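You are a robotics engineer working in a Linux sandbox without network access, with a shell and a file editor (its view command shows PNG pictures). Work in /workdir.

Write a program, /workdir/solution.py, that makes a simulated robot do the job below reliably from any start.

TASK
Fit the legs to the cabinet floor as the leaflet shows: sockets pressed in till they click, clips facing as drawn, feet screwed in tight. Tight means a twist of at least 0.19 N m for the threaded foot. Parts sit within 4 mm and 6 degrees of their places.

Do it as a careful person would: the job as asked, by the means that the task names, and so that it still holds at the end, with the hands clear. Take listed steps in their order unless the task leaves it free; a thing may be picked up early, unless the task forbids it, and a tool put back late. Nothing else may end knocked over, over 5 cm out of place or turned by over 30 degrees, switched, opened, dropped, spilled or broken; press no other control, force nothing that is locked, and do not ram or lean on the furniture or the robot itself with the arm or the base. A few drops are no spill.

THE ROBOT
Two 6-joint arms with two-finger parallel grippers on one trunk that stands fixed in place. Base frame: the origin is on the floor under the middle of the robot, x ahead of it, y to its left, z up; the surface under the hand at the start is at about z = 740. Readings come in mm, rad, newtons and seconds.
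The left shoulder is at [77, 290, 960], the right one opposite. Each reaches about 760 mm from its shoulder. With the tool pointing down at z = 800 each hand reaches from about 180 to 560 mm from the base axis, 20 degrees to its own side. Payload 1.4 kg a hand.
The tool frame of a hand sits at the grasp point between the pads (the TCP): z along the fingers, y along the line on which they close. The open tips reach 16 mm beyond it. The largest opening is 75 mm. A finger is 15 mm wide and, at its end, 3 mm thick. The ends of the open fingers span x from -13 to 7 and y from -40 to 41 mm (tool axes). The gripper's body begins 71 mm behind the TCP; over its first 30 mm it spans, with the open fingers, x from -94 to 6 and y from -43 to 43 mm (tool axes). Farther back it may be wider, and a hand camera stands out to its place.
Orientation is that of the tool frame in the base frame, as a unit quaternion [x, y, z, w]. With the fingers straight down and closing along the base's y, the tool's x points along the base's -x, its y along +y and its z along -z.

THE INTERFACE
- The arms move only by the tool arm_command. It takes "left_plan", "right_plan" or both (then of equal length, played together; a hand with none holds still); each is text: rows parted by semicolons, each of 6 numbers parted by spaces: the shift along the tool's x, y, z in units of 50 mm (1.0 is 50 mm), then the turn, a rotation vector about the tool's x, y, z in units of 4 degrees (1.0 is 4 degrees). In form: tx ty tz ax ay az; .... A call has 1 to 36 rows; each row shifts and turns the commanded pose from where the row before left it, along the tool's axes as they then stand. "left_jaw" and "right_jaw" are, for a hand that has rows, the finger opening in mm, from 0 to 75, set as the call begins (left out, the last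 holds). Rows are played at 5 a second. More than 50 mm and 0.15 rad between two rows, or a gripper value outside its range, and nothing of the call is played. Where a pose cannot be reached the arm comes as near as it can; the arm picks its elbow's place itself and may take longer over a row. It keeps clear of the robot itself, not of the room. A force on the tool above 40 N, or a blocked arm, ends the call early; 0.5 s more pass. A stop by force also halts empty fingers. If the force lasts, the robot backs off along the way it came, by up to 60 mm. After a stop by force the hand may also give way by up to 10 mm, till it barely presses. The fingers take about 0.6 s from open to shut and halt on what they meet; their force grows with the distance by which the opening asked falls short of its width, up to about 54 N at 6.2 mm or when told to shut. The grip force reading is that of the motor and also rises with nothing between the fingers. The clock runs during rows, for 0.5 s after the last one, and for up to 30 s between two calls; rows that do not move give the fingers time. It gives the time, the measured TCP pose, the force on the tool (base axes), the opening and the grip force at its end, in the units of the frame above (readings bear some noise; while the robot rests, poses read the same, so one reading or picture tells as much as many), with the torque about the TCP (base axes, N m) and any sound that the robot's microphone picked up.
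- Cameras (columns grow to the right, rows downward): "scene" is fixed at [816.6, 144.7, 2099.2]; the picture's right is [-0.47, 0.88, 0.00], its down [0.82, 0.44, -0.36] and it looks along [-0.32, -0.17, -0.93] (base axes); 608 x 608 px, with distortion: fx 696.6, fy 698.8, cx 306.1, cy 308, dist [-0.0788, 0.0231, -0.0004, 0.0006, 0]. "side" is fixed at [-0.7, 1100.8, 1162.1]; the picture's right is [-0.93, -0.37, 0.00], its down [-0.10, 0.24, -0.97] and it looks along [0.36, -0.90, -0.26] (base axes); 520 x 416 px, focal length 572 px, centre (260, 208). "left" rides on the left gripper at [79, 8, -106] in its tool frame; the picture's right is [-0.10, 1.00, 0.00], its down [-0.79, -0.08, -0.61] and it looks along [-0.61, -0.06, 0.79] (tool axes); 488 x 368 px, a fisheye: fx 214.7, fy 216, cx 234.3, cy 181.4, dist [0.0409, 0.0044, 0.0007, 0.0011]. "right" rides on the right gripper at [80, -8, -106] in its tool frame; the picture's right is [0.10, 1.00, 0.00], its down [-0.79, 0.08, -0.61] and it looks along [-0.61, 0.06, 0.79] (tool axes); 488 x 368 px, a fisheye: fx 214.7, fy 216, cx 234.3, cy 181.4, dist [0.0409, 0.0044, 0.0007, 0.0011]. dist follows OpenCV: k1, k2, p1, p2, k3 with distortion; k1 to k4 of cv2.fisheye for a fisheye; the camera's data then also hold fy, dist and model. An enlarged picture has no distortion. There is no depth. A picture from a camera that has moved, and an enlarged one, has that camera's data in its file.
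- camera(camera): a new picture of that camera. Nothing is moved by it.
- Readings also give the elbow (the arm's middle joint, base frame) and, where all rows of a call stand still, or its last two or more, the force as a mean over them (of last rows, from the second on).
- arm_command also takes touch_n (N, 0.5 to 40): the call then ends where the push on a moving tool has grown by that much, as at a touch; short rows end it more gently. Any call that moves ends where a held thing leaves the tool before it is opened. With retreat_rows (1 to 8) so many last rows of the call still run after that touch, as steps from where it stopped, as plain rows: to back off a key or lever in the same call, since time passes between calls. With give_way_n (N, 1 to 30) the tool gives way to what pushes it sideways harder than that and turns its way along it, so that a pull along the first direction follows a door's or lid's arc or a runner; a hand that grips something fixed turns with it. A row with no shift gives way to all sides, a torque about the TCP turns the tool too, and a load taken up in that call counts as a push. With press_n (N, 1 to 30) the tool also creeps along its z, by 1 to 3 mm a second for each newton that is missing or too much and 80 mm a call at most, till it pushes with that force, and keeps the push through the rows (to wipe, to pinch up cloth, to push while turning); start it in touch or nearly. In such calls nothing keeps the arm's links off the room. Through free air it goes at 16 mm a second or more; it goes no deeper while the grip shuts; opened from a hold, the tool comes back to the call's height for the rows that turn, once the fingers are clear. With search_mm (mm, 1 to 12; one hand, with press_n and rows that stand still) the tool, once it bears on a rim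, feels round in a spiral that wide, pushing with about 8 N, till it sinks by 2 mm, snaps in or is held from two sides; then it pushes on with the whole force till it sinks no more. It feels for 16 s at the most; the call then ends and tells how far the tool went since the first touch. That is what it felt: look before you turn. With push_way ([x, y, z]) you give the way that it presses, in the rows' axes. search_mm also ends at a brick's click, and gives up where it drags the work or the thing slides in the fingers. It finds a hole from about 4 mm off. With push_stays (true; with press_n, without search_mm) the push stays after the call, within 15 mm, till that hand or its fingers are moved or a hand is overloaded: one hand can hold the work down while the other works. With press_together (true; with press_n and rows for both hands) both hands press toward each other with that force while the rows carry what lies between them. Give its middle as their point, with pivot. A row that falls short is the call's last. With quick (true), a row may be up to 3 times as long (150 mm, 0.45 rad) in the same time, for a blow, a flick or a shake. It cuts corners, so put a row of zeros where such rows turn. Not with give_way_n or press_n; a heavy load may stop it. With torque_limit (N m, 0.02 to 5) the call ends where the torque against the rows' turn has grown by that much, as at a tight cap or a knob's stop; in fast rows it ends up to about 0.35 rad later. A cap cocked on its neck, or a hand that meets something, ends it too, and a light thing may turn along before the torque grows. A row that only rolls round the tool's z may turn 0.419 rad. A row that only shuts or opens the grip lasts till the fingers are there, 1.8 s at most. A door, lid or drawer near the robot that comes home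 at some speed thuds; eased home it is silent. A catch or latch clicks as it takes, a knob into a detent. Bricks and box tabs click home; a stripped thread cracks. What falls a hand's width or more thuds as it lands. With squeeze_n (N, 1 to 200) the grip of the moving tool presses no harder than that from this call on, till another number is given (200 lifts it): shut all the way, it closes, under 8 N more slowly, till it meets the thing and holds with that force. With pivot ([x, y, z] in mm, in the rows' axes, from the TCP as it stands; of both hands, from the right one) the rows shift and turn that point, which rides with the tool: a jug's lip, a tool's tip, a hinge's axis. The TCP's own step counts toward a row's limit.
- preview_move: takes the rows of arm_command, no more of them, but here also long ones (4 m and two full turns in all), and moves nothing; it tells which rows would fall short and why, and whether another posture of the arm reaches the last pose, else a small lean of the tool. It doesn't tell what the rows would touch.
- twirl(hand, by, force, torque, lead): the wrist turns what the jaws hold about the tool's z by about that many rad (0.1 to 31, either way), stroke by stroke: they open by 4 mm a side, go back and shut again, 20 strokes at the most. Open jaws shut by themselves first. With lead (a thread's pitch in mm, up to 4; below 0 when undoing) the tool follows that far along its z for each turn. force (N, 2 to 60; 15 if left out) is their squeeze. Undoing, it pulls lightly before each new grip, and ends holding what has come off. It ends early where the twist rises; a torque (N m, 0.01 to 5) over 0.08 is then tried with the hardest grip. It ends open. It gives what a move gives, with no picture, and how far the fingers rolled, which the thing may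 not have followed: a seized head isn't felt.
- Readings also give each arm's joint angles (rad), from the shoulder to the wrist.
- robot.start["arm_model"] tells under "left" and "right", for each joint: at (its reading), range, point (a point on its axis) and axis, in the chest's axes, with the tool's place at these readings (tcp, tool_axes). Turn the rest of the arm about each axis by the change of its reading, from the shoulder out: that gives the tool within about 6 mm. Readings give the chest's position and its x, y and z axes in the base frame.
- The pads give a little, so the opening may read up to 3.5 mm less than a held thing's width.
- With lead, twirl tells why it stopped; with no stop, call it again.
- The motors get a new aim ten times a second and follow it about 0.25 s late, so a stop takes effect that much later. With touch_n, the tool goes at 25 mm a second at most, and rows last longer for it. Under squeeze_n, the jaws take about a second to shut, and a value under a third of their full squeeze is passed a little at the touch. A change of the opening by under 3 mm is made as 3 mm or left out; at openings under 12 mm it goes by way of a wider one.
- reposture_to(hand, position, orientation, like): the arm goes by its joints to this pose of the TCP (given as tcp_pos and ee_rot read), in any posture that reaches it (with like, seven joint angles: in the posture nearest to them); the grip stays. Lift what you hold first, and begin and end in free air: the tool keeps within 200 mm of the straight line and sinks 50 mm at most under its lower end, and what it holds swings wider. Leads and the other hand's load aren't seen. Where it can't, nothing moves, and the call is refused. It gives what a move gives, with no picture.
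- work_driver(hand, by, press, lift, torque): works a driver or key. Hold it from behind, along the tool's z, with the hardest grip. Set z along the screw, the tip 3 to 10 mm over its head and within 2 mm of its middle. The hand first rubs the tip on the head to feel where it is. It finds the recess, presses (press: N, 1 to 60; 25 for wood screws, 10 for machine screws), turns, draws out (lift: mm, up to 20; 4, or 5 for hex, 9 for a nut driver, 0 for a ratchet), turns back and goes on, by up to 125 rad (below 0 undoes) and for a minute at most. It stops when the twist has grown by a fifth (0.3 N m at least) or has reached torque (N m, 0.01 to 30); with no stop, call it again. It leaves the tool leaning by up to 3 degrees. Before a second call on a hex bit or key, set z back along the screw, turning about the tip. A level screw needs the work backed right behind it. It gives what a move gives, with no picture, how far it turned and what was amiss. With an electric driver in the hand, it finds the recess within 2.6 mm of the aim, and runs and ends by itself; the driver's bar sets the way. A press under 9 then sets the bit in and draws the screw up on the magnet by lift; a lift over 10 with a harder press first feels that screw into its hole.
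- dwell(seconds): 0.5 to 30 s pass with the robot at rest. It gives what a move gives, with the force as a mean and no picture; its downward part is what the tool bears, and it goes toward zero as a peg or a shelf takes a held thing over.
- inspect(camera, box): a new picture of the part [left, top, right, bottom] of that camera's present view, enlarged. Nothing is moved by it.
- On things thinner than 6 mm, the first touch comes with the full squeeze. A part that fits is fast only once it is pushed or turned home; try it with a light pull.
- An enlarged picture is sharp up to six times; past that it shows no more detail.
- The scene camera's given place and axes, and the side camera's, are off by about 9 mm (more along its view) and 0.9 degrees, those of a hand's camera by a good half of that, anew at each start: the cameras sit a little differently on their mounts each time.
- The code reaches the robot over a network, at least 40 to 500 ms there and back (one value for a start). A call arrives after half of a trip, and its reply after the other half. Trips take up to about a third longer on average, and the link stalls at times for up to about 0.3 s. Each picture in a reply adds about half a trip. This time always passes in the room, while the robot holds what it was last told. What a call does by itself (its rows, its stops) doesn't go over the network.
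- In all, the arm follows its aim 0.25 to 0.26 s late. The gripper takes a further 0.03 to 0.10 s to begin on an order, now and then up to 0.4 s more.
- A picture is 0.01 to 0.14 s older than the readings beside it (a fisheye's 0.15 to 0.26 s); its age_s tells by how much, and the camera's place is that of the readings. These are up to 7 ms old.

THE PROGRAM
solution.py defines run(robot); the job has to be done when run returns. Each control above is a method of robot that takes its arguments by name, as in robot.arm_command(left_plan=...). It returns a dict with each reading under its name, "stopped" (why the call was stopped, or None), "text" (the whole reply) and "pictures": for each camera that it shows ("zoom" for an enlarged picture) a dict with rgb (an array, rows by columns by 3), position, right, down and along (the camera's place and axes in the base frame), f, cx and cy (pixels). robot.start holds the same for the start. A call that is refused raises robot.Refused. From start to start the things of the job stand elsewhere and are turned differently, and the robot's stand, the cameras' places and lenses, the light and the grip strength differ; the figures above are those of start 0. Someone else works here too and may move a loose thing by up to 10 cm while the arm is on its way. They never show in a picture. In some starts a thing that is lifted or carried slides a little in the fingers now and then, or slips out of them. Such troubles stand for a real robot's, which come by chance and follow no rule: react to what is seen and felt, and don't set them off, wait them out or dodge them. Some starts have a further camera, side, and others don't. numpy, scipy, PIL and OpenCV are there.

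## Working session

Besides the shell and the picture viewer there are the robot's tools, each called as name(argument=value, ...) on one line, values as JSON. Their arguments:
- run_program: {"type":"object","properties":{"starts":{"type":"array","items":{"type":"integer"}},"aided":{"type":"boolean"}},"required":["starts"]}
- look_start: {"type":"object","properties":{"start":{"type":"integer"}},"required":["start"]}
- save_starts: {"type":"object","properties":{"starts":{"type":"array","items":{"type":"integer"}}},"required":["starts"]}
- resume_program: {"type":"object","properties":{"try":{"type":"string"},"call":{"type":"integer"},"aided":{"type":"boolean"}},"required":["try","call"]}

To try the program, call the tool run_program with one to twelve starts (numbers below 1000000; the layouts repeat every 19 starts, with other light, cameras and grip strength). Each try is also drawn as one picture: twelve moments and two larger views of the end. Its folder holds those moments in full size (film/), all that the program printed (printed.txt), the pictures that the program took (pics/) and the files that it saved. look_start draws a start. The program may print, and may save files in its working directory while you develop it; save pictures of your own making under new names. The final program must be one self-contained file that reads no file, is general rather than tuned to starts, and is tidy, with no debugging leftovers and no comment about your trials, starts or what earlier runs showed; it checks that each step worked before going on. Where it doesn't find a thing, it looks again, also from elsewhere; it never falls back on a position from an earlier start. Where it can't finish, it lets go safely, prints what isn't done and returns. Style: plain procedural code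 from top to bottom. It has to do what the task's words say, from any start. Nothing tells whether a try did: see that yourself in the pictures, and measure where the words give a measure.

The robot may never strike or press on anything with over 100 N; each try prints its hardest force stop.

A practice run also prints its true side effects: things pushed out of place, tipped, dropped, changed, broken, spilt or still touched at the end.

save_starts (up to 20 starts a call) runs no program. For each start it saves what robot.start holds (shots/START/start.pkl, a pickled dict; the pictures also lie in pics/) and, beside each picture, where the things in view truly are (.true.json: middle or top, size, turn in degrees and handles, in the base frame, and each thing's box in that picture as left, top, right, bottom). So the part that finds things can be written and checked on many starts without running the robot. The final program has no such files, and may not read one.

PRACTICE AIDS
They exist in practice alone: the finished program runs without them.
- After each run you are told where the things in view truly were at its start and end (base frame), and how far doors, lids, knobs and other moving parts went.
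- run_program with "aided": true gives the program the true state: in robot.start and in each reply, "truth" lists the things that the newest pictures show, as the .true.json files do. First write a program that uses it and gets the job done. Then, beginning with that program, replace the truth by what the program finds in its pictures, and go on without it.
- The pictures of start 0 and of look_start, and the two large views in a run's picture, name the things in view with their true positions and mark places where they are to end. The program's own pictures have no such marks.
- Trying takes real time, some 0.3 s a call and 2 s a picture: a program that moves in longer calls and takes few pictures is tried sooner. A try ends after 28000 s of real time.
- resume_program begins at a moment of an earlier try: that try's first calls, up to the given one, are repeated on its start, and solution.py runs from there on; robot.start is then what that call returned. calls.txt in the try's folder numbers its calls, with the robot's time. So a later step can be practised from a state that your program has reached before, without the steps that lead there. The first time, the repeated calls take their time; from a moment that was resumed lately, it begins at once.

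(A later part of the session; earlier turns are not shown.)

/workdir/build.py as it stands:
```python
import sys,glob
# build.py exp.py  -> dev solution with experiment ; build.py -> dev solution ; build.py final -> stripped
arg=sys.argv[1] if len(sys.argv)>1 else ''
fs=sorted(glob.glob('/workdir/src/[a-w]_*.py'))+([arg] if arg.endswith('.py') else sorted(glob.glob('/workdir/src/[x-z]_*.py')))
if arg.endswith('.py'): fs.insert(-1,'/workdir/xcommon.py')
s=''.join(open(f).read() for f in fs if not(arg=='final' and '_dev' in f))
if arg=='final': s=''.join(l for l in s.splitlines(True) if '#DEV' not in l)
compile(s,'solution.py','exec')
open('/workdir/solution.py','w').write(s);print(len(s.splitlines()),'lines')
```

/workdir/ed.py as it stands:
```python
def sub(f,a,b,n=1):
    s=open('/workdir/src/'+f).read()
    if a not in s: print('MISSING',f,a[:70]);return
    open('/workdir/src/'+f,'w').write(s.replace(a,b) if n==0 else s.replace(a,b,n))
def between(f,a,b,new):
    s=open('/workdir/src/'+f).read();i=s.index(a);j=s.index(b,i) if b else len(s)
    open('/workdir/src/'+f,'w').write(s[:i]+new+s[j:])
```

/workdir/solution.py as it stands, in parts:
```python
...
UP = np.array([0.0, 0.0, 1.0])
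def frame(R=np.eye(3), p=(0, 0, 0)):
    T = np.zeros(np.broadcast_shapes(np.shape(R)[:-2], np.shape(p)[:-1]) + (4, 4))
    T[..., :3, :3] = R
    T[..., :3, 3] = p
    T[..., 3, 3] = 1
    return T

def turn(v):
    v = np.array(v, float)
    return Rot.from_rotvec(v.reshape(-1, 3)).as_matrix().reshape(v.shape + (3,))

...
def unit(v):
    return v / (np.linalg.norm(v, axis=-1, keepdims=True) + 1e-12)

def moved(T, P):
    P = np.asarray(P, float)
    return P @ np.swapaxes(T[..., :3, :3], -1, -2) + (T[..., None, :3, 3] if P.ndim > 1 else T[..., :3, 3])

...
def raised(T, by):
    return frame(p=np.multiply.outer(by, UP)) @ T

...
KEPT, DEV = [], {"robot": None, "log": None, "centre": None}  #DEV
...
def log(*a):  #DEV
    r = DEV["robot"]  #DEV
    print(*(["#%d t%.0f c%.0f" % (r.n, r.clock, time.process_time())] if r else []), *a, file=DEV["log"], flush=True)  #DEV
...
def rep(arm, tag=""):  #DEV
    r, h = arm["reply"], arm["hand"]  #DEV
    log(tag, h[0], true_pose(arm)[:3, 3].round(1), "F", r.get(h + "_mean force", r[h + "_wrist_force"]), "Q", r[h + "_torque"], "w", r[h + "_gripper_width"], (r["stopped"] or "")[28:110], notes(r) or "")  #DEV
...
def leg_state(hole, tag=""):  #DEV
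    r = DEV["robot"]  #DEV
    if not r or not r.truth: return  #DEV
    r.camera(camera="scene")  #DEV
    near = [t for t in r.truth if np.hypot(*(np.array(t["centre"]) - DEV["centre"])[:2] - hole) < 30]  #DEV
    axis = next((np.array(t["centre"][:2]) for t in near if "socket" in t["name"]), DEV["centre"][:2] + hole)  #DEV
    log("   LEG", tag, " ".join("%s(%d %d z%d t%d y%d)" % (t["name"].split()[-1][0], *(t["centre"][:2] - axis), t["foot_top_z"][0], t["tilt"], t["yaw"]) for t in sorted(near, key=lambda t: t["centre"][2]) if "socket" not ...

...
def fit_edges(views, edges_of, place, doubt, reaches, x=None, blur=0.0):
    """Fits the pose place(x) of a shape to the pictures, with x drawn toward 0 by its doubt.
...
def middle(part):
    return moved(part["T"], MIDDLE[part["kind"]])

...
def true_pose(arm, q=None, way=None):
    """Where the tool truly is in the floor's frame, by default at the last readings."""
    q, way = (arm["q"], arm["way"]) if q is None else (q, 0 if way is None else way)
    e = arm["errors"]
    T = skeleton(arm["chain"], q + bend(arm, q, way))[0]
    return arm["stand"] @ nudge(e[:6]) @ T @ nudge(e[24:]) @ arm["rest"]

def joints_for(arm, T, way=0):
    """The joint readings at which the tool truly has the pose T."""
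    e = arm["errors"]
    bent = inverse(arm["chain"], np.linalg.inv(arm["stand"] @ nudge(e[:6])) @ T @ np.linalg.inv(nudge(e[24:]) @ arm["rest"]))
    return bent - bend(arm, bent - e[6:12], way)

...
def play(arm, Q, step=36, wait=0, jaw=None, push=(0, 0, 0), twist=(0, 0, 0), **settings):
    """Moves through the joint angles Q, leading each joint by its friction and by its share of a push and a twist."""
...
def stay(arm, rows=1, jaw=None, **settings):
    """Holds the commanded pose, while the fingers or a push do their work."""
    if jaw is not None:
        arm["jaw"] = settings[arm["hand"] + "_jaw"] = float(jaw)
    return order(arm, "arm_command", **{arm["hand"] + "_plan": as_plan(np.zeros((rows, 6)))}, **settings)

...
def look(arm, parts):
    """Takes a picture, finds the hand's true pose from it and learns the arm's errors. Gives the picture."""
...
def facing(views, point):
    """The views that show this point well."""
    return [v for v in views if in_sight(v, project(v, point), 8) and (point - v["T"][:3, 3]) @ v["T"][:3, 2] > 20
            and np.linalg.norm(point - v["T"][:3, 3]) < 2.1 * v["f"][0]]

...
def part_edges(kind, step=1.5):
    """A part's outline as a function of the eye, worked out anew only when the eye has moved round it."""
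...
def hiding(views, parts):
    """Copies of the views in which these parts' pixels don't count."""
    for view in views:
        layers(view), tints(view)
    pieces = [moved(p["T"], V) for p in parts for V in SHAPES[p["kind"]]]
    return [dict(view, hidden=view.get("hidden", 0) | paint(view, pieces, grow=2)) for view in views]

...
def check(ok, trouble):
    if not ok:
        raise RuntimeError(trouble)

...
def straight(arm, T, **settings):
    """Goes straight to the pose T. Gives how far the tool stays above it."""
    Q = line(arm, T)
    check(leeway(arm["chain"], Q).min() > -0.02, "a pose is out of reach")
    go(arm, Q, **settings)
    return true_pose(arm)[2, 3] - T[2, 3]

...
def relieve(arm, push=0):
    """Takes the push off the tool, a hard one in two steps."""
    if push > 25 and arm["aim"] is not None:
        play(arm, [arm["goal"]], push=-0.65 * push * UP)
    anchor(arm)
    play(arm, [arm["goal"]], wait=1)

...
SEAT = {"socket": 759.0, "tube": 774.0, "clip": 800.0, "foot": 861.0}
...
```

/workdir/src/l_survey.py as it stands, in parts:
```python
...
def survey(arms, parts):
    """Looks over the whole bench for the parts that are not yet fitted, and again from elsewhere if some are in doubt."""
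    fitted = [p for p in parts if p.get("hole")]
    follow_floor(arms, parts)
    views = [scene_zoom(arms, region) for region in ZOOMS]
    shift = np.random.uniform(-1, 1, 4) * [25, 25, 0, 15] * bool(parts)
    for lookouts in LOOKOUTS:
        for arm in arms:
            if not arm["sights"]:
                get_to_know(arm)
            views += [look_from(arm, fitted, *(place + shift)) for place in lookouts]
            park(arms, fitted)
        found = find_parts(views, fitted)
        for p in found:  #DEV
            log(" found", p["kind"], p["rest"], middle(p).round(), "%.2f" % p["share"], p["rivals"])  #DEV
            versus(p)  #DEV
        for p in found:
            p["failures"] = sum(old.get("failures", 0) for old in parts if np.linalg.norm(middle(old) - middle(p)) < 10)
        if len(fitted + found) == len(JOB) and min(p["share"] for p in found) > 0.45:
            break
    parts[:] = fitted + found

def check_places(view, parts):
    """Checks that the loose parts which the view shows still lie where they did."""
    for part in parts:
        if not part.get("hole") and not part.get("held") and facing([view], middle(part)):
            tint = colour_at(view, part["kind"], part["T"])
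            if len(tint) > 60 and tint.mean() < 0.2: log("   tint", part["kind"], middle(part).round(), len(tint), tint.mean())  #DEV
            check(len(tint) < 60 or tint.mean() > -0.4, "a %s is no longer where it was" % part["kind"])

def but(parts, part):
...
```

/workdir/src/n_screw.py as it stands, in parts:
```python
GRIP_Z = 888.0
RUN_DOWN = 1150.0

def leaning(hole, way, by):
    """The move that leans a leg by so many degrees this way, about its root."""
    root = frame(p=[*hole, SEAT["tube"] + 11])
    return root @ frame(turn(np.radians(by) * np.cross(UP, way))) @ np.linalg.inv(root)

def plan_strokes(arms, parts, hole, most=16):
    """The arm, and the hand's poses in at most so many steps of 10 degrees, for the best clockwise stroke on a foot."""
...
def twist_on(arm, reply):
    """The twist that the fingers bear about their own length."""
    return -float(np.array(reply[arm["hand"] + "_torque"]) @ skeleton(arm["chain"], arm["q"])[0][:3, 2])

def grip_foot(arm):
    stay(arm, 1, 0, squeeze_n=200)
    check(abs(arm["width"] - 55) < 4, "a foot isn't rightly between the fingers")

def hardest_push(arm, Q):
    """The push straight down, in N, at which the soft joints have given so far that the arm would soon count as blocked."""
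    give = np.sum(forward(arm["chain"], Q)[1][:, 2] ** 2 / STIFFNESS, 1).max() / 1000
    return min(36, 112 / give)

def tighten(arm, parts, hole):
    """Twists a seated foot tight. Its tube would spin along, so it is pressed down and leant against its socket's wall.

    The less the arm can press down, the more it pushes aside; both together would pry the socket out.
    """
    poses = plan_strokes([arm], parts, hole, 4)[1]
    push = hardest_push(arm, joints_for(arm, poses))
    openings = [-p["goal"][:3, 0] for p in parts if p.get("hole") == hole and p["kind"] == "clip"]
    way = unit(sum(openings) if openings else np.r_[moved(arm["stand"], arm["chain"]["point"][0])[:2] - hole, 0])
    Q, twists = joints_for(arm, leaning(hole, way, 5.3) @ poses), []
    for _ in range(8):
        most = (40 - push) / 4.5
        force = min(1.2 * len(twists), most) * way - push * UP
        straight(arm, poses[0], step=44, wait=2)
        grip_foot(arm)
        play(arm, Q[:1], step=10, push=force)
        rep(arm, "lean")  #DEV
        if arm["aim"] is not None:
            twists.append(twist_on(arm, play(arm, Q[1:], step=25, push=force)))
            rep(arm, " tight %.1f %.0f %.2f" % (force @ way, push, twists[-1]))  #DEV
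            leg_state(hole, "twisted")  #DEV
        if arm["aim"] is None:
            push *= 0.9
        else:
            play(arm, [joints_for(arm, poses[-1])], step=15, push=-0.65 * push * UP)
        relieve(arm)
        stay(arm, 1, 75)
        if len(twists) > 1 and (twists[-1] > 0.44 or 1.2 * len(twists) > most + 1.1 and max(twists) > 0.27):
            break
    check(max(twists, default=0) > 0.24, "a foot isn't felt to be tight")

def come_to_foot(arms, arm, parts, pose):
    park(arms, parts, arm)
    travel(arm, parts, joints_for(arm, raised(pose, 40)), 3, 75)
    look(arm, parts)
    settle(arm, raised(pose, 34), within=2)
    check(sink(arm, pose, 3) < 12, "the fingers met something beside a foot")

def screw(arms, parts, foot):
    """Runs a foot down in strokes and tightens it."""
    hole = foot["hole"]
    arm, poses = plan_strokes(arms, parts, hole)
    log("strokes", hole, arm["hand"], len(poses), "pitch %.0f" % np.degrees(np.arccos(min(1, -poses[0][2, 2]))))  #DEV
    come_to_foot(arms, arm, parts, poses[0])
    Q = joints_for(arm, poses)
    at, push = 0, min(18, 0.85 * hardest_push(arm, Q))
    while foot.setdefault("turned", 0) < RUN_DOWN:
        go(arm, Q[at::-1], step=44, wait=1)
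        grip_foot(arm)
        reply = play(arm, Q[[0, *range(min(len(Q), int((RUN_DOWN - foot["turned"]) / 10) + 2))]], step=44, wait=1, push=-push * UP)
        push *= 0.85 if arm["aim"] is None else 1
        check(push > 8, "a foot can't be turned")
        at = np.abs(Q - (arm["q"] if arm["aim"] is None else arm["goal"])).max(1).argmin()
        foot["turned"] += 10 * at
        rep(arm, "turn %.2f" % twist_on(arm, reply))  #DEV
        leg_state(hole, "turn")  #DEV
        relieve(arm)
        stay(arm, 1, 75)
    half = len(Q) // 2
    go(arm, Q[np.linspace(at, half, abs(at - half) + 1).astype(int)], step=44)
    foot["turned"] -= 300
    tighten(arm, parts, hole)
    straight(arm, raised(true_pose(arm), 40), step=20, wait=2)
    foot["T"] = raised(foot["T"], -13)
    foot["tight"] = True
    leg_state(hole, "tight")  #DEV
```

View /workdir/v/m.png

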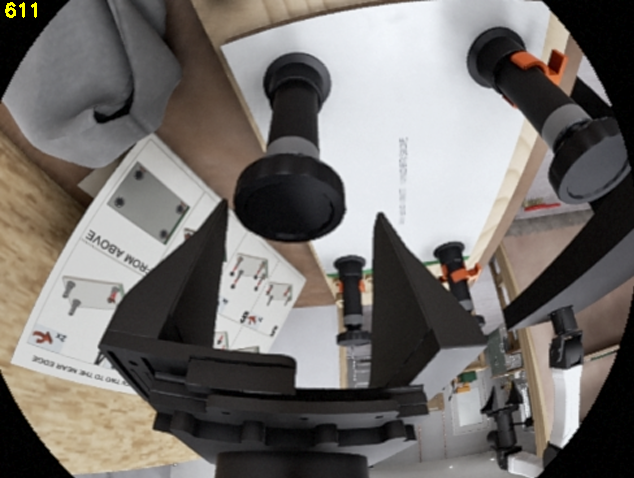

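```bash
cd /workdir && cat > /tmp/e2.py <<'E'
from ed import *
between('n_screw.py','def tighten(','def come_to_foot(','''def tighten(arm, parts, hole):
    """Twists a seated foot tight. Its tube would spin along, so it is pressed down and leant against its socket's wall.

    Each stroke pushes as hard as the arm will, if only till it counts as blocked. The softer the arm, the more it
    pushes aside as well; a stiff one would pry the socket out.
    """
    poses = plan_strokes([arm], parts, hole, 4)[1]
    most = hardest_push(arm, joints_for(arm, poses))
    outward = unit(np.r_[hole - moved(arm["stand"], arm["chain"]["point"][0])[:2], 0])
    twists = []
    for heading, lean, share in TIGHTENING:
        way = turn(np.radians(heading) * UP) @ outward
        aside, Q = share * (40 - most) / 4.5 * way, joints_for(arm, leaning(hole, way, lean) @ poses)
        straight(arm, poses[0], step=44, wait=2)
        grip_foot(arm)
        play(arm, Q[:1], step=10, push=aside - min(0.9 * most, 24) * UP)
        rep(arm, "lean")  #DEV
        if arm["aim"] is not None:
            twists.append(twist_on(arm, play(arm, Q[1:], step=44, push=aside - 33 * UP)))
            rep(arm, " tight %d %.1f %.0f %.2f" % (heading, aside @ way, most, twists[-1]))  #DEV
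        relieve(arm)
        stay(arm, 1, 75)
        leg_state(hole, "twisted")  #DEV
    check(len(twists) > 3, "a foot can't be twisted tight")

def foot_height(arm, parts, foot):
    """How far a foot is seen to stand over the place where it is screwed in fully."""
    home = frame(p=[*foot["hole"], SEAT["foot"] - THREAD])
    for rise in (40, 55, 70):
        straight(arm, raised(true_pose(arm), GRIP_Z + rise - true_pose(arm)[2, 3]), step=20, wait=3)
        views = hiding([look(arm, parts)], [p for p in parts if p.get("hole") != foot["hole"]])
        fits = [fit_edges(views, part_edges("foot"), lambda x: frame(p=x) @ raised(home, z), [1.5, 1.5, 4], (8, 6, 4, 3, 2, 2), None, 0.4) + (z,)
                for z in (0, 6, 12)]
        x, matched, seen, _, z = max(fits, key=lambda fit: fit[1] / (fit[2] + 10))
        log("  foot", x, z, matched, seen)  #DEV
        if matched > 0.45 * seen + 10:
            return z + x[2]
    check(False, "a foot isn't seen on its leg")

''')
sub('n_screw.py','RUN_DOWN = 1150.0\n','''# A foot goes in by so many mm, in a little under so many degrees.
THREAD, RUN_DOWN = 12.0, 1150.0
# The strokes that tighten it: which way from straight outward and how far the leg is leant, and the share of the push aside.
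TIGHTENING = [(0, 5.3, 0.4), (90, 5.3, 0.3), (-90, 5.3, 1.0), (0, 5.3, 0.8), (90, 5.3, 0.6), (-90, 5.3, 1.2), (0, 0, 0)]
''')
sub('n_screw.py','''    straight(arm, raised(true_pose(arm), 40), step=20, wait=2)
    foot["T"] = raised(foot["T"], -13)
    foot["tight"] = True
''','''    above = foot_height(arm, parts, foot)
    foot["turned"] -= 90 * max(above, 0)
    check(above < 3, "a foot isn't screwed in fully")
    foot.update(T=raised(foot["T"], -THREAD), tight=True)
''')
sub('l_survey.py','''    """Checks that the loose parts which the view shows still lie where they did."""
    for part in parts:
        if not part.get("hole") and not part.get("held") and facing([view], middle(part)):
''','''    """Checks that the loose parts which the view shows still lie where they did, but for those found there again after a doubt."""
    for part in parts:
        if not part.get("hole") and not part.get("held") and not part.get("doubted") and facing([view], middle(part)):
''')
sub('l_survey.py','''            check(len(tint) < 60 or tint.mean() > -0.4, "a %s is no longer where it was" % part["kind"])
''','''            part["doubted"] = len(tint) > 60 and tint.mean() < -0.4
            check(not part["doubted"], "a %s is no longer where it was" % part["kind"])
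''')
sub('l_survey.py','''            p["failures"] = sum(old.get("failures", 0) for old in parts if np.linalg.norm(middle(old) - middle(p)) < 10)
''','''            for mark in ("failures", "doubted"):
                p[mark] = sum(old.get(mark, 0) for old in parts if np.linalg.norm(middle(old) - middle(p)) < 10)
''')
E
python3 /tmp/e2.py; cat an57.py; python3 build.py; python3 -c "import ast;ast.parse(open('solution.py').read())"
```

```text
import re,sys,glob,numpy as np
# total relative turn of foot in tube from insertion: run-down end and final
for f in sorted(sum([glob.glob('runs/%s*/log.txt'%a) for a in sys.argv[1:]],[])):
    L=open(f).read().split('\n');start={};tube=None;legs={};cur=None
    for l in L:
        m=re.search(r'truth lean tube \[ *(\S+) +(\S+) .* yaw (\S+) ',l)
        if m: tube=float(m[3])
        m=re.search(r'truth seated foot \[ *(\S+) +(\S+) .* yaw (\S+) ',l)
        if m: legs[(np.sign(float(m[1])),np.sign(float(m[2])))]=dict(rel=(tube-float(m[3]))%360,tot=0,F=[],Q=[],S=[])
        m=re.search(r'strokes \((.*), (.*)\) (\w)\w+ (\d+) pitch (\d+)',l)
        if m: cur=legs[(np.sign(float(m[1])),np.sign(float(m[2])))];cur['p']=m[5]
        m=re.search(r' turn \S+ .* F \[(\S+), (\S+), (\S+)\]',l)
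        if m and 'down' not in cur: cur['Fz']=float(m[3]);cur['Fl']=np.hypot(float(m[1]),float(m[2]))
        m=re.search(r' tight (\d\S+) (\d+) (\S+) .* F \[(\S+), (\S+), (\S+)\]',l)
        if m: cur['Q'].append('%s/%.0f/%.0f'%(m[3],float(m[6]),np.hypot(float(m[4]),float(m[5]))))
        m=re.search(r'LEG (turn|twisted|tight) .*t\(\S+ \S+ z\d+ t(\d+) y(-?\d+)\) f\(\S+ \S+ z(\d+) t\d+ y(-?\d+)\)',l)
        if m:
            rel=(int(m[3])-int(m[5]))%360;cur['tot']+=(rel-cur['rel']+60)%360-60;cur['rel']=rel
            if m[1]=='twisted':
                cur.setdefault('down',cur['last']);cur['Q'][-1]+=':%d t%s'%(cur['tot'],m[2])
            cur['last']=cur['tot']
    for k,g in legs.items():
        if 'down' in g: print(f[14:17],'%+d%+d'%k,'p%-2s'%g['p'],'Fz%3.0f lat%2.0f'%(g['Fz'],g['Fl']),'down %d'%g['down'],'end %d'%g['tot'],' '.join(g['Q'][:5]))
2063 lines
```

```bash
cd /workdir && cat > /tmp/e3.py <<'E'
from ed import *
sub('n_screw.py','''        if arm["aim"] is not None:
            twists.append(''','''        if arm["aim"] is None:
            most *= 0.85
        else:
            twists.append(''')
E
python3 /tmp/e3.py; python3 - <<'E'
s=open('/workdir/an57.py').read()
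s=s.replace("""r' tight (\\d\\S+) (\\d+) (\\S+) .* F \\[(\\S+), (\\S+), (\\S+)\\]'""","""r' tight \\S+ (\\d\\S+) (\\d+) (\\S+) .* F \\[(\\S+), (\\S+), (\\S+)\\]'""")
s=s.replace("""cur['Q'].append('%s/%.0f/%.0f'%(m[3],float(m[6]),np.hypot(float(m[4]),float(m[5]))))""","""cur['Q'].append('B' if 'blocked' in l else 'F' if 'force' in l else m[3]);cur['P']=m[2]""")
s=s.replace("""cur['Q'][-1]+=':%d t%s'%(cur['tot'],m[2])""","""cur['Q'].append(':%d'%(cur['tot']-cur['down']))""")
s=s.replace("""' '.join(g['Q'][:5])""","""'P'+g.get('P',''),' '.join(g['Q'][:14]).replace(' :',':')""")
open('/workdir/an57.py','w').write(s)
E
cat > watch.sh <<'E'
#!/bin/bash
# watch.sh run seconds : touches STOP on many refusals or after so many seconds
for i in $(seq 1 $(($2/20))); do sleep 20
 n=$(cat /workdir/runs/$1_start*/log.txt /tmp/*/log.txt 2>/dev/null | grep -c "REFUSED"); [ "$n" -gt 15 ] && break
 [ -e /workdir/runs/$1.over ] && exit
done; touch /workdir/STOP
E
chmod +x watch.sh; python3 build.py; rm -f STOP; ls exp.py 2>&1; cat dev.json; (setsid nohup ./watch.sh 058 8400 >/dev/null 2>&1 &)
```

```text
2065 lines
ls: cannot access 'exp.py': No such file or directory
{"until":99,"tmax":5000}
```

run_program(starts=[171,173,176,177,178,179,180,181,182,186], aided=true)

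```text
start 171: the program ran to its end; ended at 2989 s after 1365 calls; force stops 0; side effects: none; picture: runs/058_start171/film.png
truly, at the start (base frame, mm): leg tube middle [478.0, 157.0, 804.0], turned -90.0 degrees; leg tube middle [478.0, -367.0, 804.0], turned -90.0 degrees; leg tube middle [544.0, 157.0, 804.0], turned -90.0 degrees; leg tube middle [544.0, -367.0, 804.0], turned -90.0 degrees; kickboard clip middle [291.0, 235.0, 759.0], turned 98.0 degrees; kickboard clip middle [302.0, -465.0, 759.0], turned -92.0 degrees; kickboard clip middle [397.0, 316.0, 759.0], turned 53.0 degrees; kickboard clip middle [385.0, -466.0, 759.0], turned -84.0 degrees; leg socket middle [315.0, 167.0, 772.0], turned -90.0 degrees; threaded foot middle [472.0, 240.0, 774.0], turned -90.0 degrees; leg socket middle [315.0, -377.0, 772.0], turned -90.0 degrees; threaded foot middle [472.0, -450.0, 774.0], turned -90.0 degrees; leg socket middle [400.0, 167.0, 772.0], turned -90.0 degrees; threaded foot middle [557.0, 286.0, 774.0], turned -153.0 degrees; leg socket middle [400.0, -377.0, 772.0], turned -90.0 degrees; threaded foot middle [555.0, -450.0, 774.0], turned -90.0 degrees
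truly, at the end (base frame, mm): leg tube middle [521.0, 54.0, 826.0], turned 15.0 degrees; leg tube middle [522.0, -266.0, 826.0], turned 28.0 degrees; leg tube middle [352.0, 54.0, 826.0], turned -61.0 degrees; leg tube middle [352.0, -266.0, 826.0], turned -66.0 degrees; kickboard clip middle [521.0, 66.0, 807.0], turned -179.0 degrees; kickboard clip middle [340.0, 54.0, 821.0], turned -89.0 degrees; kickboard clip middle [351.0, 67.0, 807.0], turned -177.0 degrees; kickboard clip middle [340.0, -266.0, 807.0], turned -89.0 degrees; leg socket middle [521.0, 54.0, 779.0], turned 172.0 degrees; threaded foot middle [521.0, 54.0, 871.0], turned 6.0 degrees; leg socket middle [521.0, -266.0, 779.0], turned -126.0 degrees; threaded foot middle [522.0, -266.0, 871.0], turned 45.0 degrees; leg socket middle [351.0, 54.0, 779.0], turned -31.0 degrees; threaded foot middle [352.0, 54.0, 871.0], turned 158.0 degrees; leg socket middle [351.0, -266.0, 779.0], turned -7.0 degrees; threaded foot middle [352.0, -266.0, 871.0], turned -67.0 degrees
Setback: a socket isn't seen where it was
Done.

start 173: the program ran to its end; ended at 3175 s after 1571 calls; force stops 0; side effects: none; picture: runs/058_start173/film.png
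truly, at the start (base frame, mm): leg tube middle [289.0, 279.0, 804.0], turned -124.0 degrees; leg tube middle [428.0, -417.0, 804.0], turned -90.0 degrees; leg tube middle [494.0, 107.0, 804.0], turned -90.0 degrees; leg tube middle [494.0, -417.0, 804.0], turned -90.0 degrees; kickboard clip middle [252.0, 206.0, 759.0], turned -96.0 degrees; kickboard clip middle [252.0, -515.0, 759.0], turned -92.0 degrees; kickboard clip middle [335.0, 205.0, 759.0], turned -88.0 degrees; kickboard clip middle [335.0, -516.0, 759.0], turned -84.0 degrees; leg socket middle [243.0, 133.0, 772.0], turned 88.0 degrees; threaded foot middle [413.0, 270.0, 774.0], turned -75.0 degrees; leg socket middle [265.0, -427.0, 772.0], turned -90.0 degrees; threaded foot middle [422.0, -500.0, 774.0], turned -90.0 degrees; leg socket middle [350.0, 117.0, 772.0], turned -90.0 degrees; threaded foot middle [452.0, 178.0, 774.0], turned 64.0 degrees; leg socket middle [350.0, -427.0, 772.0], turned -90.0 degrees; threaded foot middle [505.0, -500.0, 774.0], turned -90.0 degrees
truly, at the end (base frame, mm): leg tube middle [470.0, 5.0, 826.0], turned 108.0 degrees; leg tube middle [469.0, -314.0, 826.0], turned -77.0 degrees; leg tube middle [300.0, 6.0, 826.0], turned -63.0 degrees; leg tube middle [300.0, -314.0, 826.0], turned -117.0 degrees; kickboard clip middle [300.0, 18.0, 807.0], turned -179.0 degrees; kickboard clip middle [471.0, 17.0, 807.0], turned 175.0 degrees; kickboard clip middle [288.0, -314.0, 807.0], turned -93.0 degrees; kickboard clip middle [288.0, 6.0, 821.0], turned -88.0 degrees; leg socket middle [470.0, 6.0, 779.0], turned -8.0 degrees; threaded foot middle [470.0, 5.0, 871.0], turned 56.0 degrees; leg socket middle [469.0, -314.0, 779.0], turned -54.0 degrees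; threaded foot middle [469.0, -314.0, 871.0], turned -63.0 degrees; leg socket middle [300.0, 6.0, 779.0], turned -102.0 degrees; threaded foot middle [300.0, 6.0, 871.0], turned -20.0 degrees; leg socket middle [299.0, -314.0, 779.0], turned -7.0 degrees; threaded foot middle [300.0, -314.0, 871.0], turned -78.0 degrees
Setback: a foot is no longer where it was
Setback: a foot isn't rightly between the fingers
Setback: there is no clear way for the arm
Done.

start 176: the program ran to its end; ended at 2326 s after 1269 calls; force stops 0; side effects: none; picture: runs/058_start176/film.png
truly, at the start (base frame, mm): leg tube middle [274.0, 273.0, 804.0], turned -163.0 degrees; leg tube middle [428.0, -417.0, 804.0], turned -90.0 degrees; leg tube middle [494.0, 107.0, 804.0], turned -90.0 degrees; leg tube middle [494.0, -417.0, 804.0], turned -90.0 degrees; kickboard clip middle [271.0, 200.0, 759.0], turned -172.0 degrees; kickboard clip middle [252.0, -515.0, 759.0], turned -92.0 degrees; kickboard clip middle [259.0, 114.0, 759.0], turned -47.0 degrees; kickboard clip middle [335.0, -516.0, 759.0], turned -84.0 degrees; leg socket middle [409.0, 272.0, 772.0], turned 156.0 degrees; threaded foot middle [422.0, 190.0, 774.0], turned -90.0 degrees; leg socket middle [265.0, -427.0, 772.0], turned -90.0 degrees; threaded foot middle [422.0, -500.0, 774.0], turned -90.0 degrees; leg socket middle [504.0, 265.0, 772.0], turned -171.0 degrees; threaded foot middle [505.0, 190.0, 774.0], turned -90.0 degrees; leg socket middle [350.0, -427.0, 772.0], turned -90.0 degrees; threaded foot middle [505.0, -500.0, 774.0], turned -90.0 degrees
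truly, at the end (base frame, mm): leg tube middle [471.0, 4.0, 826.0], turned 107.0 degrees; leg tube middle [471.0, -315.0, 826.0], turned -72.0 degrees; leg tube middle [301.0, 5.0, 826.0], turned -58.0 degrees; leg tube middle [301.0, -315.0, 826.0], turned -49.0 degrees; kickboard clip middle [472.0, 16.0, 807.0], turned 176.0 degrees; kickboard clip middle [289.0, 4.0, 821.0], turned -87.0 degrees; kickboard clip middle [300.0, 17.0, 807.0], turned -178.0 degrees; kickboard clip middle [289.0, -314.0, 807.0], turned -94.0 degrees; leg socket middle [471.0, 5.0, 779.0], turned -134.0 degrees; threaded foot middle [471.0, 4.0, 871.0], turned -65.0 degrees; leg socket middle [471.0, -315.0, 779.0], turned -54.0 degrees; threaded foot middle [471.0, -315.0, 871.0], turned -58.0 degrees; leg socket middle [301.0, 5.0, 779.0], turned 142.0 degrees; threaded foot middle [301.0, 5.0, 871.0], turned -57.0 degrees; leg socket middle [301.0, -315.0, 779.0], turned -5.0 degrees; threaded foot middle [301.0, -315.0, 871.0], turned -51.0 degrees
Done.

start 177: the program ran to its end; ended at 2746 s after 1347 calls; force stops 0; side effects: none; picture: runs/058_start177/film.png
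truly, at the start (base frame, mm): leg tube middle [517.0, 329.0, 804.0], turned -80.0 degrees; leg tube middle [478.0, -367.0, 804.0], turned -90.0 degrees; leg tube middle [463.0, 300.0, 804.0], turned -9.0 degrees; leg tube middle [544.0, -367.0, 804.0], turned -90.0 degrees; kickboard clip middle [302.0, 256.0, 759.0], turned -96.0 degrees; kickboard clip middle [302.0, -465.0, 759.0], turned -92.0 degrees; kickboard clip middle [399.0, 262.0, 759.0], turned -13.0 degrees; kickboard clip middle [385.0, -466.0, 759.0], turned -84.0 degrees; leg socket middle [315.0, 167.0, 772.0], turned -90.0 degrees; threaded foot middle [472.0, 240.0, 774.0], turned -90.0 degrees; leg socket middle [315.0, -377.0, 772.0], turned -90.0 degrees; threaded foot middle [472.0, -450.0, 774.0], turned -90.0 degrees; leg socket middle [400.0, 167.0, 772.0], turned -90.0 degrees; threaded foot middle [555.0, 240.0, 774.0], turned -90.0 degrees; leg socket middle [400.0, -377.0, 772.0], turned -90.0 degrees; threaded foot middle [555.0, -450.0, 774.0], turned -90.0 degrees
truly, at the end (base frame, mm): leg tube middle [351.0, 55.0, 826.0], turned -93.0 degrees; leg tube middle [519.0, -266.0, 826.0], turned -85.0 degrees; leg tube middle [520.0, 54.0, 826.0], turned 19.0 degrees; leg tube middle [350.0, -264.0, 826.0], turned 172.0 degrees; kickboard clip middle [351.0, 69.0, 807.0], turned 177.0 degrees; kickboard clip middle [339.0, 55.0, 821.0], turned -91.0 degrees; kickboard clip middle [521.0, 66.0, 807.0], turned 177.0 degrees; kickboard clip middle [338.0, -265.0, 807.0], turned -90.0 degrees; leg socket middle [521.0, 55.0, 779.0], turned 4.0 degrees; threaded foot middle [520.0, 54.0, 871.0], turned -44.0 degrees; leg socket middle [519.0, -265.0, 779.0], turned -53.0 degrees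; threaded foot middle [519.0, -266.0, 871.0], turned -66.0 degrees; leg socket middle [351.0, 56.0, 779.0], turned -115.0 degrees; threaded foot middle [351.0, 55.0, 871.0], turned -87.0 degrees; leg socket middle [349.0, -264.0, 779.0], turned 5.0 degrees; threaded foot middle [350.0, -264.0, 871.0], turned -73.0 degrees
Setback: a socket is no longer where it was
Done.

start 178: the program ran to its end; ended at 4460 s after 2291 calls; force stops 0; side effects: none; picture: runs/058_start178/film.png
truly, at the start (base frame, mm): leg tube middle [477.0, 371.0, 804.0], turned 103.0 degrees; leg tube middle [528.0, -317.0, 804.0], turned -90.0 degrees; leg tube middle [594.0, 207.0, 804.0], turned -90.0 degrees; leg tube middle [594.0, -317.0, 804.0], turned -90.0 degrees; kickboard clip middle [376.0, 283.0, 759.0], turned -76.0 degrees; kickboard clip middle [344.0, -404.0, 759.0], turned 143.0 degrees; kickboard clip middle [550.0, 373.0, 759.0], turned 78.0 degrees; kickboard clip middle [435.0, -416.0, 759.0], turned -84.0 degrees; leg socket middle [377.0, 207.0, 772.0], turned 100.0 degrees; threaded foot middle [404.0, 369.0, 774.0], turned 158.0 degrees; leg socket middle [365.0, -327.0, 772.0], turned -90.0 degrees; threaded foot middle [522.0, -400.0, 774.0], turned -90.0 degrees; leg socket middle [450.0, 217.0, 772.0], turned -90.0 degrees; threaded foot middle [728.0, 370.0, 762.0], turned -125.0 degrees; leg socket middle [450.0, -315.0, 772.0], turned -21.0 degrees; threaded foot middle [605.0, -400.0, 774.0], turned -90.0 degrees
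truly, at the end (base frame, mm): leg tube middle [573.0, 105.0, 826.0], turned -85.0 degrees; leg tube middle [574.0, -214.0, 826.0], turned 30.0 degrees; leg tube middle [403.0, 105.0, 826.0], turned -81.0 degrees; leg tube middle [405.0, -215.0, 826.0], turned -67.0 degrees; kickboard clip middle [574.0, 117.0, 807.0], turned 176.0 degrees; kickboard clip middle [393.0, -216.0, 807.0], turned -88.0 degrees; kickboard clip middle [403.0, 118.0, 807.0], turned -178.0 degrees; kickboard clip middle [391.0, 105.0, 821.0], turned -87.0 degrees; leg socket middle [573.0, 106.0, 779.0], turned 99.0 degrees; threaded foot middle [573.0, 105.0, 871.0], turned -35.0 degrees; leg socket middle [574.0, -214.0, 779.0], turned -75.0 degrees; threaded foot middle [574.0, -214.0, 871.0], turned 43.0 degrees; leg socket middle [403.0, 105.0, 779.0], turned -114.0 degrees; threaded foot middle [405.0, -215.0, 871.0], turned -160.0 degrees; leg socket middle [404.0, -215.0, 779.0], turned -93.0 degrees; threaded foot middle [403.0, 105.0, 871.0], turned 10.0 degrees
Setback: a clip is no longer where it was
Setback: a foot isn't seen where it was
Done.

start 179: the program ran to its end; ended at 2510 s after 1281 calls; force stops 1, the hardest at 40 N; side effects: none; picture: runs/058_start179/film.png
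truly, at the start (base frame, mm): leg tube middle [378.0, 157.0, 804.0], turned -90.0 degrees; leg tube middle [378.0, -367.0, 804.0], turned -90.0 degrees; leg tube middle [445.0, 195.0, 804.0], turned -68.0 degrees; leg tube middle [444.0, -367.0, 804.0], turned -90.0 degrees; kickboard clip middle [409.0, 308.0, 759.0], turned 76.0 degrees; kickboard clip middle [202.0, -465.0, 759.0], turned -92.0 degrees; kickboard clip middle [286.0, 304.0, 759.0], turned 106.0 degrees; kickboard clip middle [285.0, -466.0, 759.0], turned -84.0 degrees; leg socket middle [215.0, 167.0, 772.0], turned -90.0 degrees; threaded foot middle [372.0, 240.0, 774.0], turned -90.0 degrees; leg socket middle [215.0, -377.0, 772.0], turned -90.0 degrees; threaded foot middle [372.0, -450.0, 774.0], turned -90.0 degrees; leg socket middle [318.0, 164.0, 772.0], turned -2.0 degrees; threaded foot middle [503.0, 269.0, 760.0], turned 107.0 degrees; leg socket middle [300.0, -377.0, 772.0], turned -90.0 degrees; threaded foot middle [451.0, -479.0, 774.0], turned -11.0 degrees
truly, at the end (base frame, mm): leg tube middle [421.0, 53.0, 826.0], turned -43.0 degrees; leg tube middle [420.0, -267.0, 826.0], turned -71.0 degrees; leg tube middle [252.0, 54.0, 826.0], turned -66.0 degrees; leg tube middle [251.0, -266.0, 826.0], turned -67.0 degrees; kickboard clip middle [422.0, 65.0, 807.0], turned 176.0 degrees; kickboard clip middle [239.0, -266.0, 807.0], turned -88.0 degrees; kickboard clip middle [251.0, 67.0, 807.0], turned -177.0 degrees; kickboard clip middle [240.0, 54.0, 821.0], turned -89.0 degrees; leg socket middle [421.0, 53.0, 779.0], turned -148.0 degrees; threaded foot middle [421.0, 53.0, 871.0], turned -49.0 degrees; leg socket middle [420.0, -267.0, 779.0], turned -90.0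 degrees; threaded foot middle [420.0, -267.0, 871.0], turned -52.0 degrees; leg socket middle [251.0, 54.0, 779.0], turned 33.0 degrees; threaded foot middle [251.0, -266.0, 871.0], turned 31.0 degrees; leg socket middle [250.0, -266.0, 779.0], turned -5.0 degrees; threaded foot middle [252.0, 54.0, 871.0], turned -150.0 degrees
Setback: a part slipped out of the fingers
Done.

start 180: the program ran to its end; ended at 1429 s after 802 calls; force stops 0; side effects: none; picture: runs/058_start180/film.png
truly, at the start (base frame, mm): leg tube middle [478.0, 207.0, 804.0], turned -90.0 degrees; leg tube middle [478.0, -317.0, 804.0], turned -90.0 degrees; leg tube middle [327.0, 287.0, 804.0], turned 33.0 degrees; leg tube middle [544.0, -317.0, 804.0], turned -90.0 degrees; kickboard clip middle [325.0, 377.0, 759.0], turned 83.0 degrees; kickboard clip middle [294.0, -394.0, 759.0], turned 103.0 degrees; kickboard clip middle [403.0, 351.0, 759.0], turned 119.0 degrees; kickboard clip middle [385.0, -416.0, 759.0], turned -84.0 degrees; leg socket middle [306.0, 210.0, 772.0], turned 116.0 degrees; threaded foot middle [482.0, 325.0, 774.0], turned 178.0 degrees; leg socket middle [294.0, -316.0, 772.0], turned -13.0 degrees; threaded foot middle [472.0, -400.0, 774.0], turned -90.0 degrees; leg socket middle [400.0, 217.0, 772.0], turned -90.0 degrees; threaded foot middle [563.0, 368.0, 774.0], turned 161.0 degrees; leg socket middle [400.0, -327.0, 772.0], turned -90.0 degrees; threaded foot middle [542.0, -428.0, 774.0], turned -1.0 degrees
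truly, at the end (base frame, mm): leg tube middle [349.0, 105.0, 826.0], turned -114.0 degrees; leg tube middle [614.0, -207.0, 782.0], turned 41.0 degrees; leg tube middle [520.0, 105.0, 826.0], turned -26.0 degrees; leg tube middle [348.0, -215.0, 826.0], turned 27.0 degrees; kickboard clip middle [533.0, 111.0, 809.0], turned 114.0 degrees; kickboard clip middle [335.0, 105.0, 823.0], turned -91.0 degrees; kickboard clip middle [349.0, 119.0, 807.0], turned -177.0 degrees; kickboard clip middle [334.0, -215.0, 808.0], turned -90.0 degrees; leg socket middle [520.0, 105.0, 779.0], turned 8.0 degrees; threaded foot middle [520.0, 105.0, 871.0], turned -173.0 degrees; leg socket middle [567.0, -214.0, 795.0], turned 101.0 degrees; threaded foot middle [657.0, -201.0, 772.0], turned -62.0 degrees; leg socket middle [350.0, 105.0, 779.0], turned -29.0 degrees; threaded foot middle [349.0, 105.0, 883.0], turned 123.0 degrees; leg socket middle [349.0, -215.0, 779.0], turned 7.0 degrees; threaded foot middle [348.0, -215.0, 883.0], turned 135.0 degrees
Setback: a foot isn't rightly between the fingers
Setback: the fingers met something beside a foot
Setback: the fingers met something beside a foot
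Setback: the fingers met something beside a foot
Setback: the fingers met something beside a foot
Setback: the fingers met something beside a foot
Setback: the fingers met something beside a foot
Setback: a foot isn't rightly between the fingers
Not done: tightening the foot of the far right leg, tightening the foot of the near left leg, tightening the foot of the near right leg, setting a clip straight on the near right leg, setting a clip straight on the near left leg, setting a clip straight on the near left leg, setting a clip straight on the far left leg.

start 181: the program ran to its end; ended at 3072 s after 1529 calls; force stops 0; side effects: none; picture: runs/058_start181/film.png
truly, at the start (base frame, mm): leg tube middle [363.0, 322.0, 804.0], turned 105.0 degrees; leg tube middle [428.0, -367.0, 804.0], turned -90.0 degrees; leg tube middle [427.0, 158.0, 804.0], turned 155.0 degrees; leg tube middle [494.0, -367.0, 804.0], turned -90.0 degrees; kickboard clip middle [426.0, 309.0, 759.0], turned 73.0 degrees; kickboard clip middle [252.0, -465.0, 759.0], turned -92.0 degrees; kickboard clip middle [335.0, 255.0, 759.0], turned -88.0 degrees; kickboard clip middle [335.0, -466.0, 759.0], turned -84.0 degrees; leg socket middle [265.0, 167.0, 772.0], turned -90.0 degrees; threaded foot middle [422.0, 240.0, 774.0], turned -90.0 degrees; leg socket middle [265.0, -377.0, 772.0], turned -90.0 degrees; threaded foot middle [422.0, -450.0, 774.0], turned -90.0 degrees; leg socket middle [350.0, 167.0, 772.0], turned -90.0 degrees; threaded foot middle [622.0, 286.0, 762.0], turned -1.0 degrees; leg socket middle [350.0, -377.0, 772.0], turned -90.0 degrees; threaded foot middle [505.0, -450.0, 774.0], turned -90.0 degrees
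truly, at the end (base frame, mm): leg tube middle [471.0, 53.0, 826.0], turned 131.0 degrees; leg tube middle [470.0, -267.0, 826.0], turned -56.0 degrees; leg tube middle [301.0, 55.0, 826.0], turned 132.0 degrees; leg tube middle [300.0, -266.0, 826.0], turned -69.0 degrees; kickboard clip middle [302.0, 67.0, 807.0], turned 176.0 degrees; kickboard clip middle [288.0, -266.0, 807.0], turned -89.0 degrees; kickboard clip middle [472.0, 65.0, 807.0], turned 176.0 degrees; kickboard clip middle [289.0, 55.0, 821.0], turned -91.0 degrees; leg socket middle [471.0, 53.0, 779.0], turned 170.0 degrees; threaded foot middle [471.0, 53.0, 871.0], turned -49.0 degrees; leg socket middle [469.0, -267.0, 779.0], turned -55.0 degrees; threaded foot middle [470.0, -267.0, 871.0], turned -41.0 degrees; leg socket middle [301.0, 54.0, 779.0], turned -42.0 degrees; threaded foot middle [300.0, -266.0, 871.0], turned 6.0 degrees; leg socket middle [299.0, -266.0, 779.0], turned 6.0 degrees; threaded foot middle [301.0, 55.0, 871.0], turned -33.0 degrees
Setback: a foot isn't seen where it was
Setback: a foot isn't seen where it was
Setback: a foot isn't seen where it was
Setback: a foot isn't seen where it was
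Setback: a foot isn't seen where it was
Setback: a foot isn't seen where it was
Setback: a foot isn't seen where it was
Done.

start 182: the program ran to its end; ended at 2666 s after 1405 calls; force stops 0; side effects: none; picture: runs/058_start182/film.png
truly, at the start (base frame, mm): leg tube middle [390.0, 419.0, 804.0], turned -97.0 degrees; leg tube middle [478.0, -217.0, 804.0], turned -90.0 degrees; leg tube middle [479.0, 307.0, 804.0], turned 141.0 degrees; leg tube middle [544.0, -217.0, 804.0], turned -90.0 degrees; kickboard clip middle [331.0, 466.0, 759.0], turned 173.0 degrees; kickboard clip middle [302.0, -315.0, 759.0], turned -92.0 degrees; kickboard clip middle [485.0, 470.0, 759.0], turned 70.0 degrees; kickboard clip middle [367.0, -311.0, 759.0], turned -7.0 degrees; leg socket middle [315.0, 317.0, 772.0], turned -90.0 degrees; threaded foot middle [560.0, 472.0, 774.0], turned 86.0 degrees; leg socket middle [315.0, -227.0, 772.0], turned -90.0 degrees; threaded foot middle [472.0, -300.0, 774.0], turned -90.0 degrees; leg socket middle [400.0, 317.0, 772.0], turned -90.0 degrees; threaded foot middle [555.0, 390.0, 774.0], turned -90.0 degrees; leg socket middle [400.0, -227.0, 772.0], turned -90.0 degrees; threaded foot middle [555.0, -300.0, 774.0], turned -90.0 degrees
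truly, at the end (base frame, mm): leg tube middle [521.0, 204.0, 826.0], turned 25.0 degrees; leg tube middle [521.0, -116.0, 826.0], turned 8.0 degrees; leg tube middle [352.0, 205.0, 826.0], turned 179.0 degrees; leg tube middle [352.0, -115.0, 826.0], turned -59.0 degrees; kickboard clip middle [521.0, 216.0, 807.0], turned -180.0 degrees; kickboard clip middle [340.0, 204.0, 821.0], turned -89.0 degrees; kickboard clip middle [352.0, 218.0, 807.0], turned 180.0 degrees; kickboard clip middle [339.0, -116.0, 807.0], turned -89.0 degrees; leg socket middle [521.0, 204.0, 779.0], turned 173.0 degrees; threaded foot middle [352.0, 205.0, 871.0], turned 116.0 degrees; leg socket middle [521.0, -116.0, 779.0], turned 17.0 degrees; threaded foot middle [521.0, -116.0, 871.0], turned 36.0 degrees; leg socket middle [351.0, 205.0, 779.0], turned 175.0 degrees; threaded foot middle [521.0, 204.0, 871.0], turned 66.0 degrees; leg socket middle [351.0, -115.0, 779.0], turned -162.0 degrees; threaded foot middle [352.0, -115.0, 871.0], turned -56.0 degrees
Done.

start 186: the program ran to its end; ended at 3672 s after 1745 calls; force stops 0; side effects: none; picture: runs/058_start186/film.png
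truly, at the start (base frame, mm): leg tube middle [378.0, 207.0, 804.0], turned -90.0 degrees; leg tube middle [378.0, -317.0, 804.0], turned -90.0 degrees; leg tube middle [332.0, 363.0, 804.0], turned -147.0 degrees; leg tube middle [444.0, -317.0, 804.0], turned -90.0 degrees; kickboard clip middle [196.0, 360.0, 759.0], turned 71.0 degrees; kickboard clip middle [202.0, -415.0, 759.0], turned -92.0 degrees; kickboard clip middle [285.0, 304.0, 759.0], turned -88.0 degrees; kickboard clip middle [285.0, -416.0, 759.0], turned -84.0 degrees; leg socket middle [212.0, 252.0, 772.0], turned -79.0 degrees; threaded foot middle [372.0, 290.0, 774.0], turned -90.0 degrees; leg socket middle [215.0, -327.0, 772.0], turned -90.0 degrees; threaded foot middle [372.0, -400.0, 774.0], turned -90.0 degrees; leg socket middle [300.0, 217.0, 772.0], turned -90.0 degrees; threaded foot middle [470.0, 327.0, 774.0], turned 68.0 degrees; leg socket middle [300.0, -327.0, 772.0], turned -90.0 degrees; threaded foot middle [455.0, -400.0, 774.0], turned -90.0 degrees
truly, at the end (base frame, mm): leg tube middle [252.0, 105.0, 826.0], turned -91.0 degrees; leg tube middle [420.0, -214.0, 827.0], turned -70.0 degrees; leg tube middle [421.0, 104.0, 826.0], turned -172.0 degrees; leg tube middle [251.0, -215.0, 826.0], turned -50.0 degrees; kickboard clip middle [238.0, -215.0, 807.0], turned -94.0 degrees; kickboard clip middle [240.0, 104.0, 821.0], turned -88.0 degrees; kickboard clip middle [421.0, 116.0, 807.0], turned -178.0 degrees; kickboard clip middle [252.0, 118.0, 807.0], turned 178.0 degrees; leg socket middle [250.0, -215.0, 779.0], turned -68.0 degrees; threaded foot middle [421.0, 104.0, 871.0], turned -78.0 degrees; leg socket middle [420.0, -215.0, 780.0], turned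 -153.0 degrees; threaded foot middle [420.0, -213.0, 872.0], turned -53.0 degrees; leg socket middle [251.0, 105.0, 779.0], turned -40.0 degrees; threaded foot middle [252.0, 105.0, 871.0], turned 23.0 degrees; leg socket middle [421.0, 104.0, 779.0], turned 41.0 degrees; threaded foot middle [251.0, -215.0, 871.0], turned -51.0 degrees
Setback: a socket is no longer where it was
Setback: no hand can get at a socket
Setback: a socket isn't rightly between the fingers
Setback: a socket isn't seen where it was
Setback: a socket isn't rightly between the fingers
Done.
```

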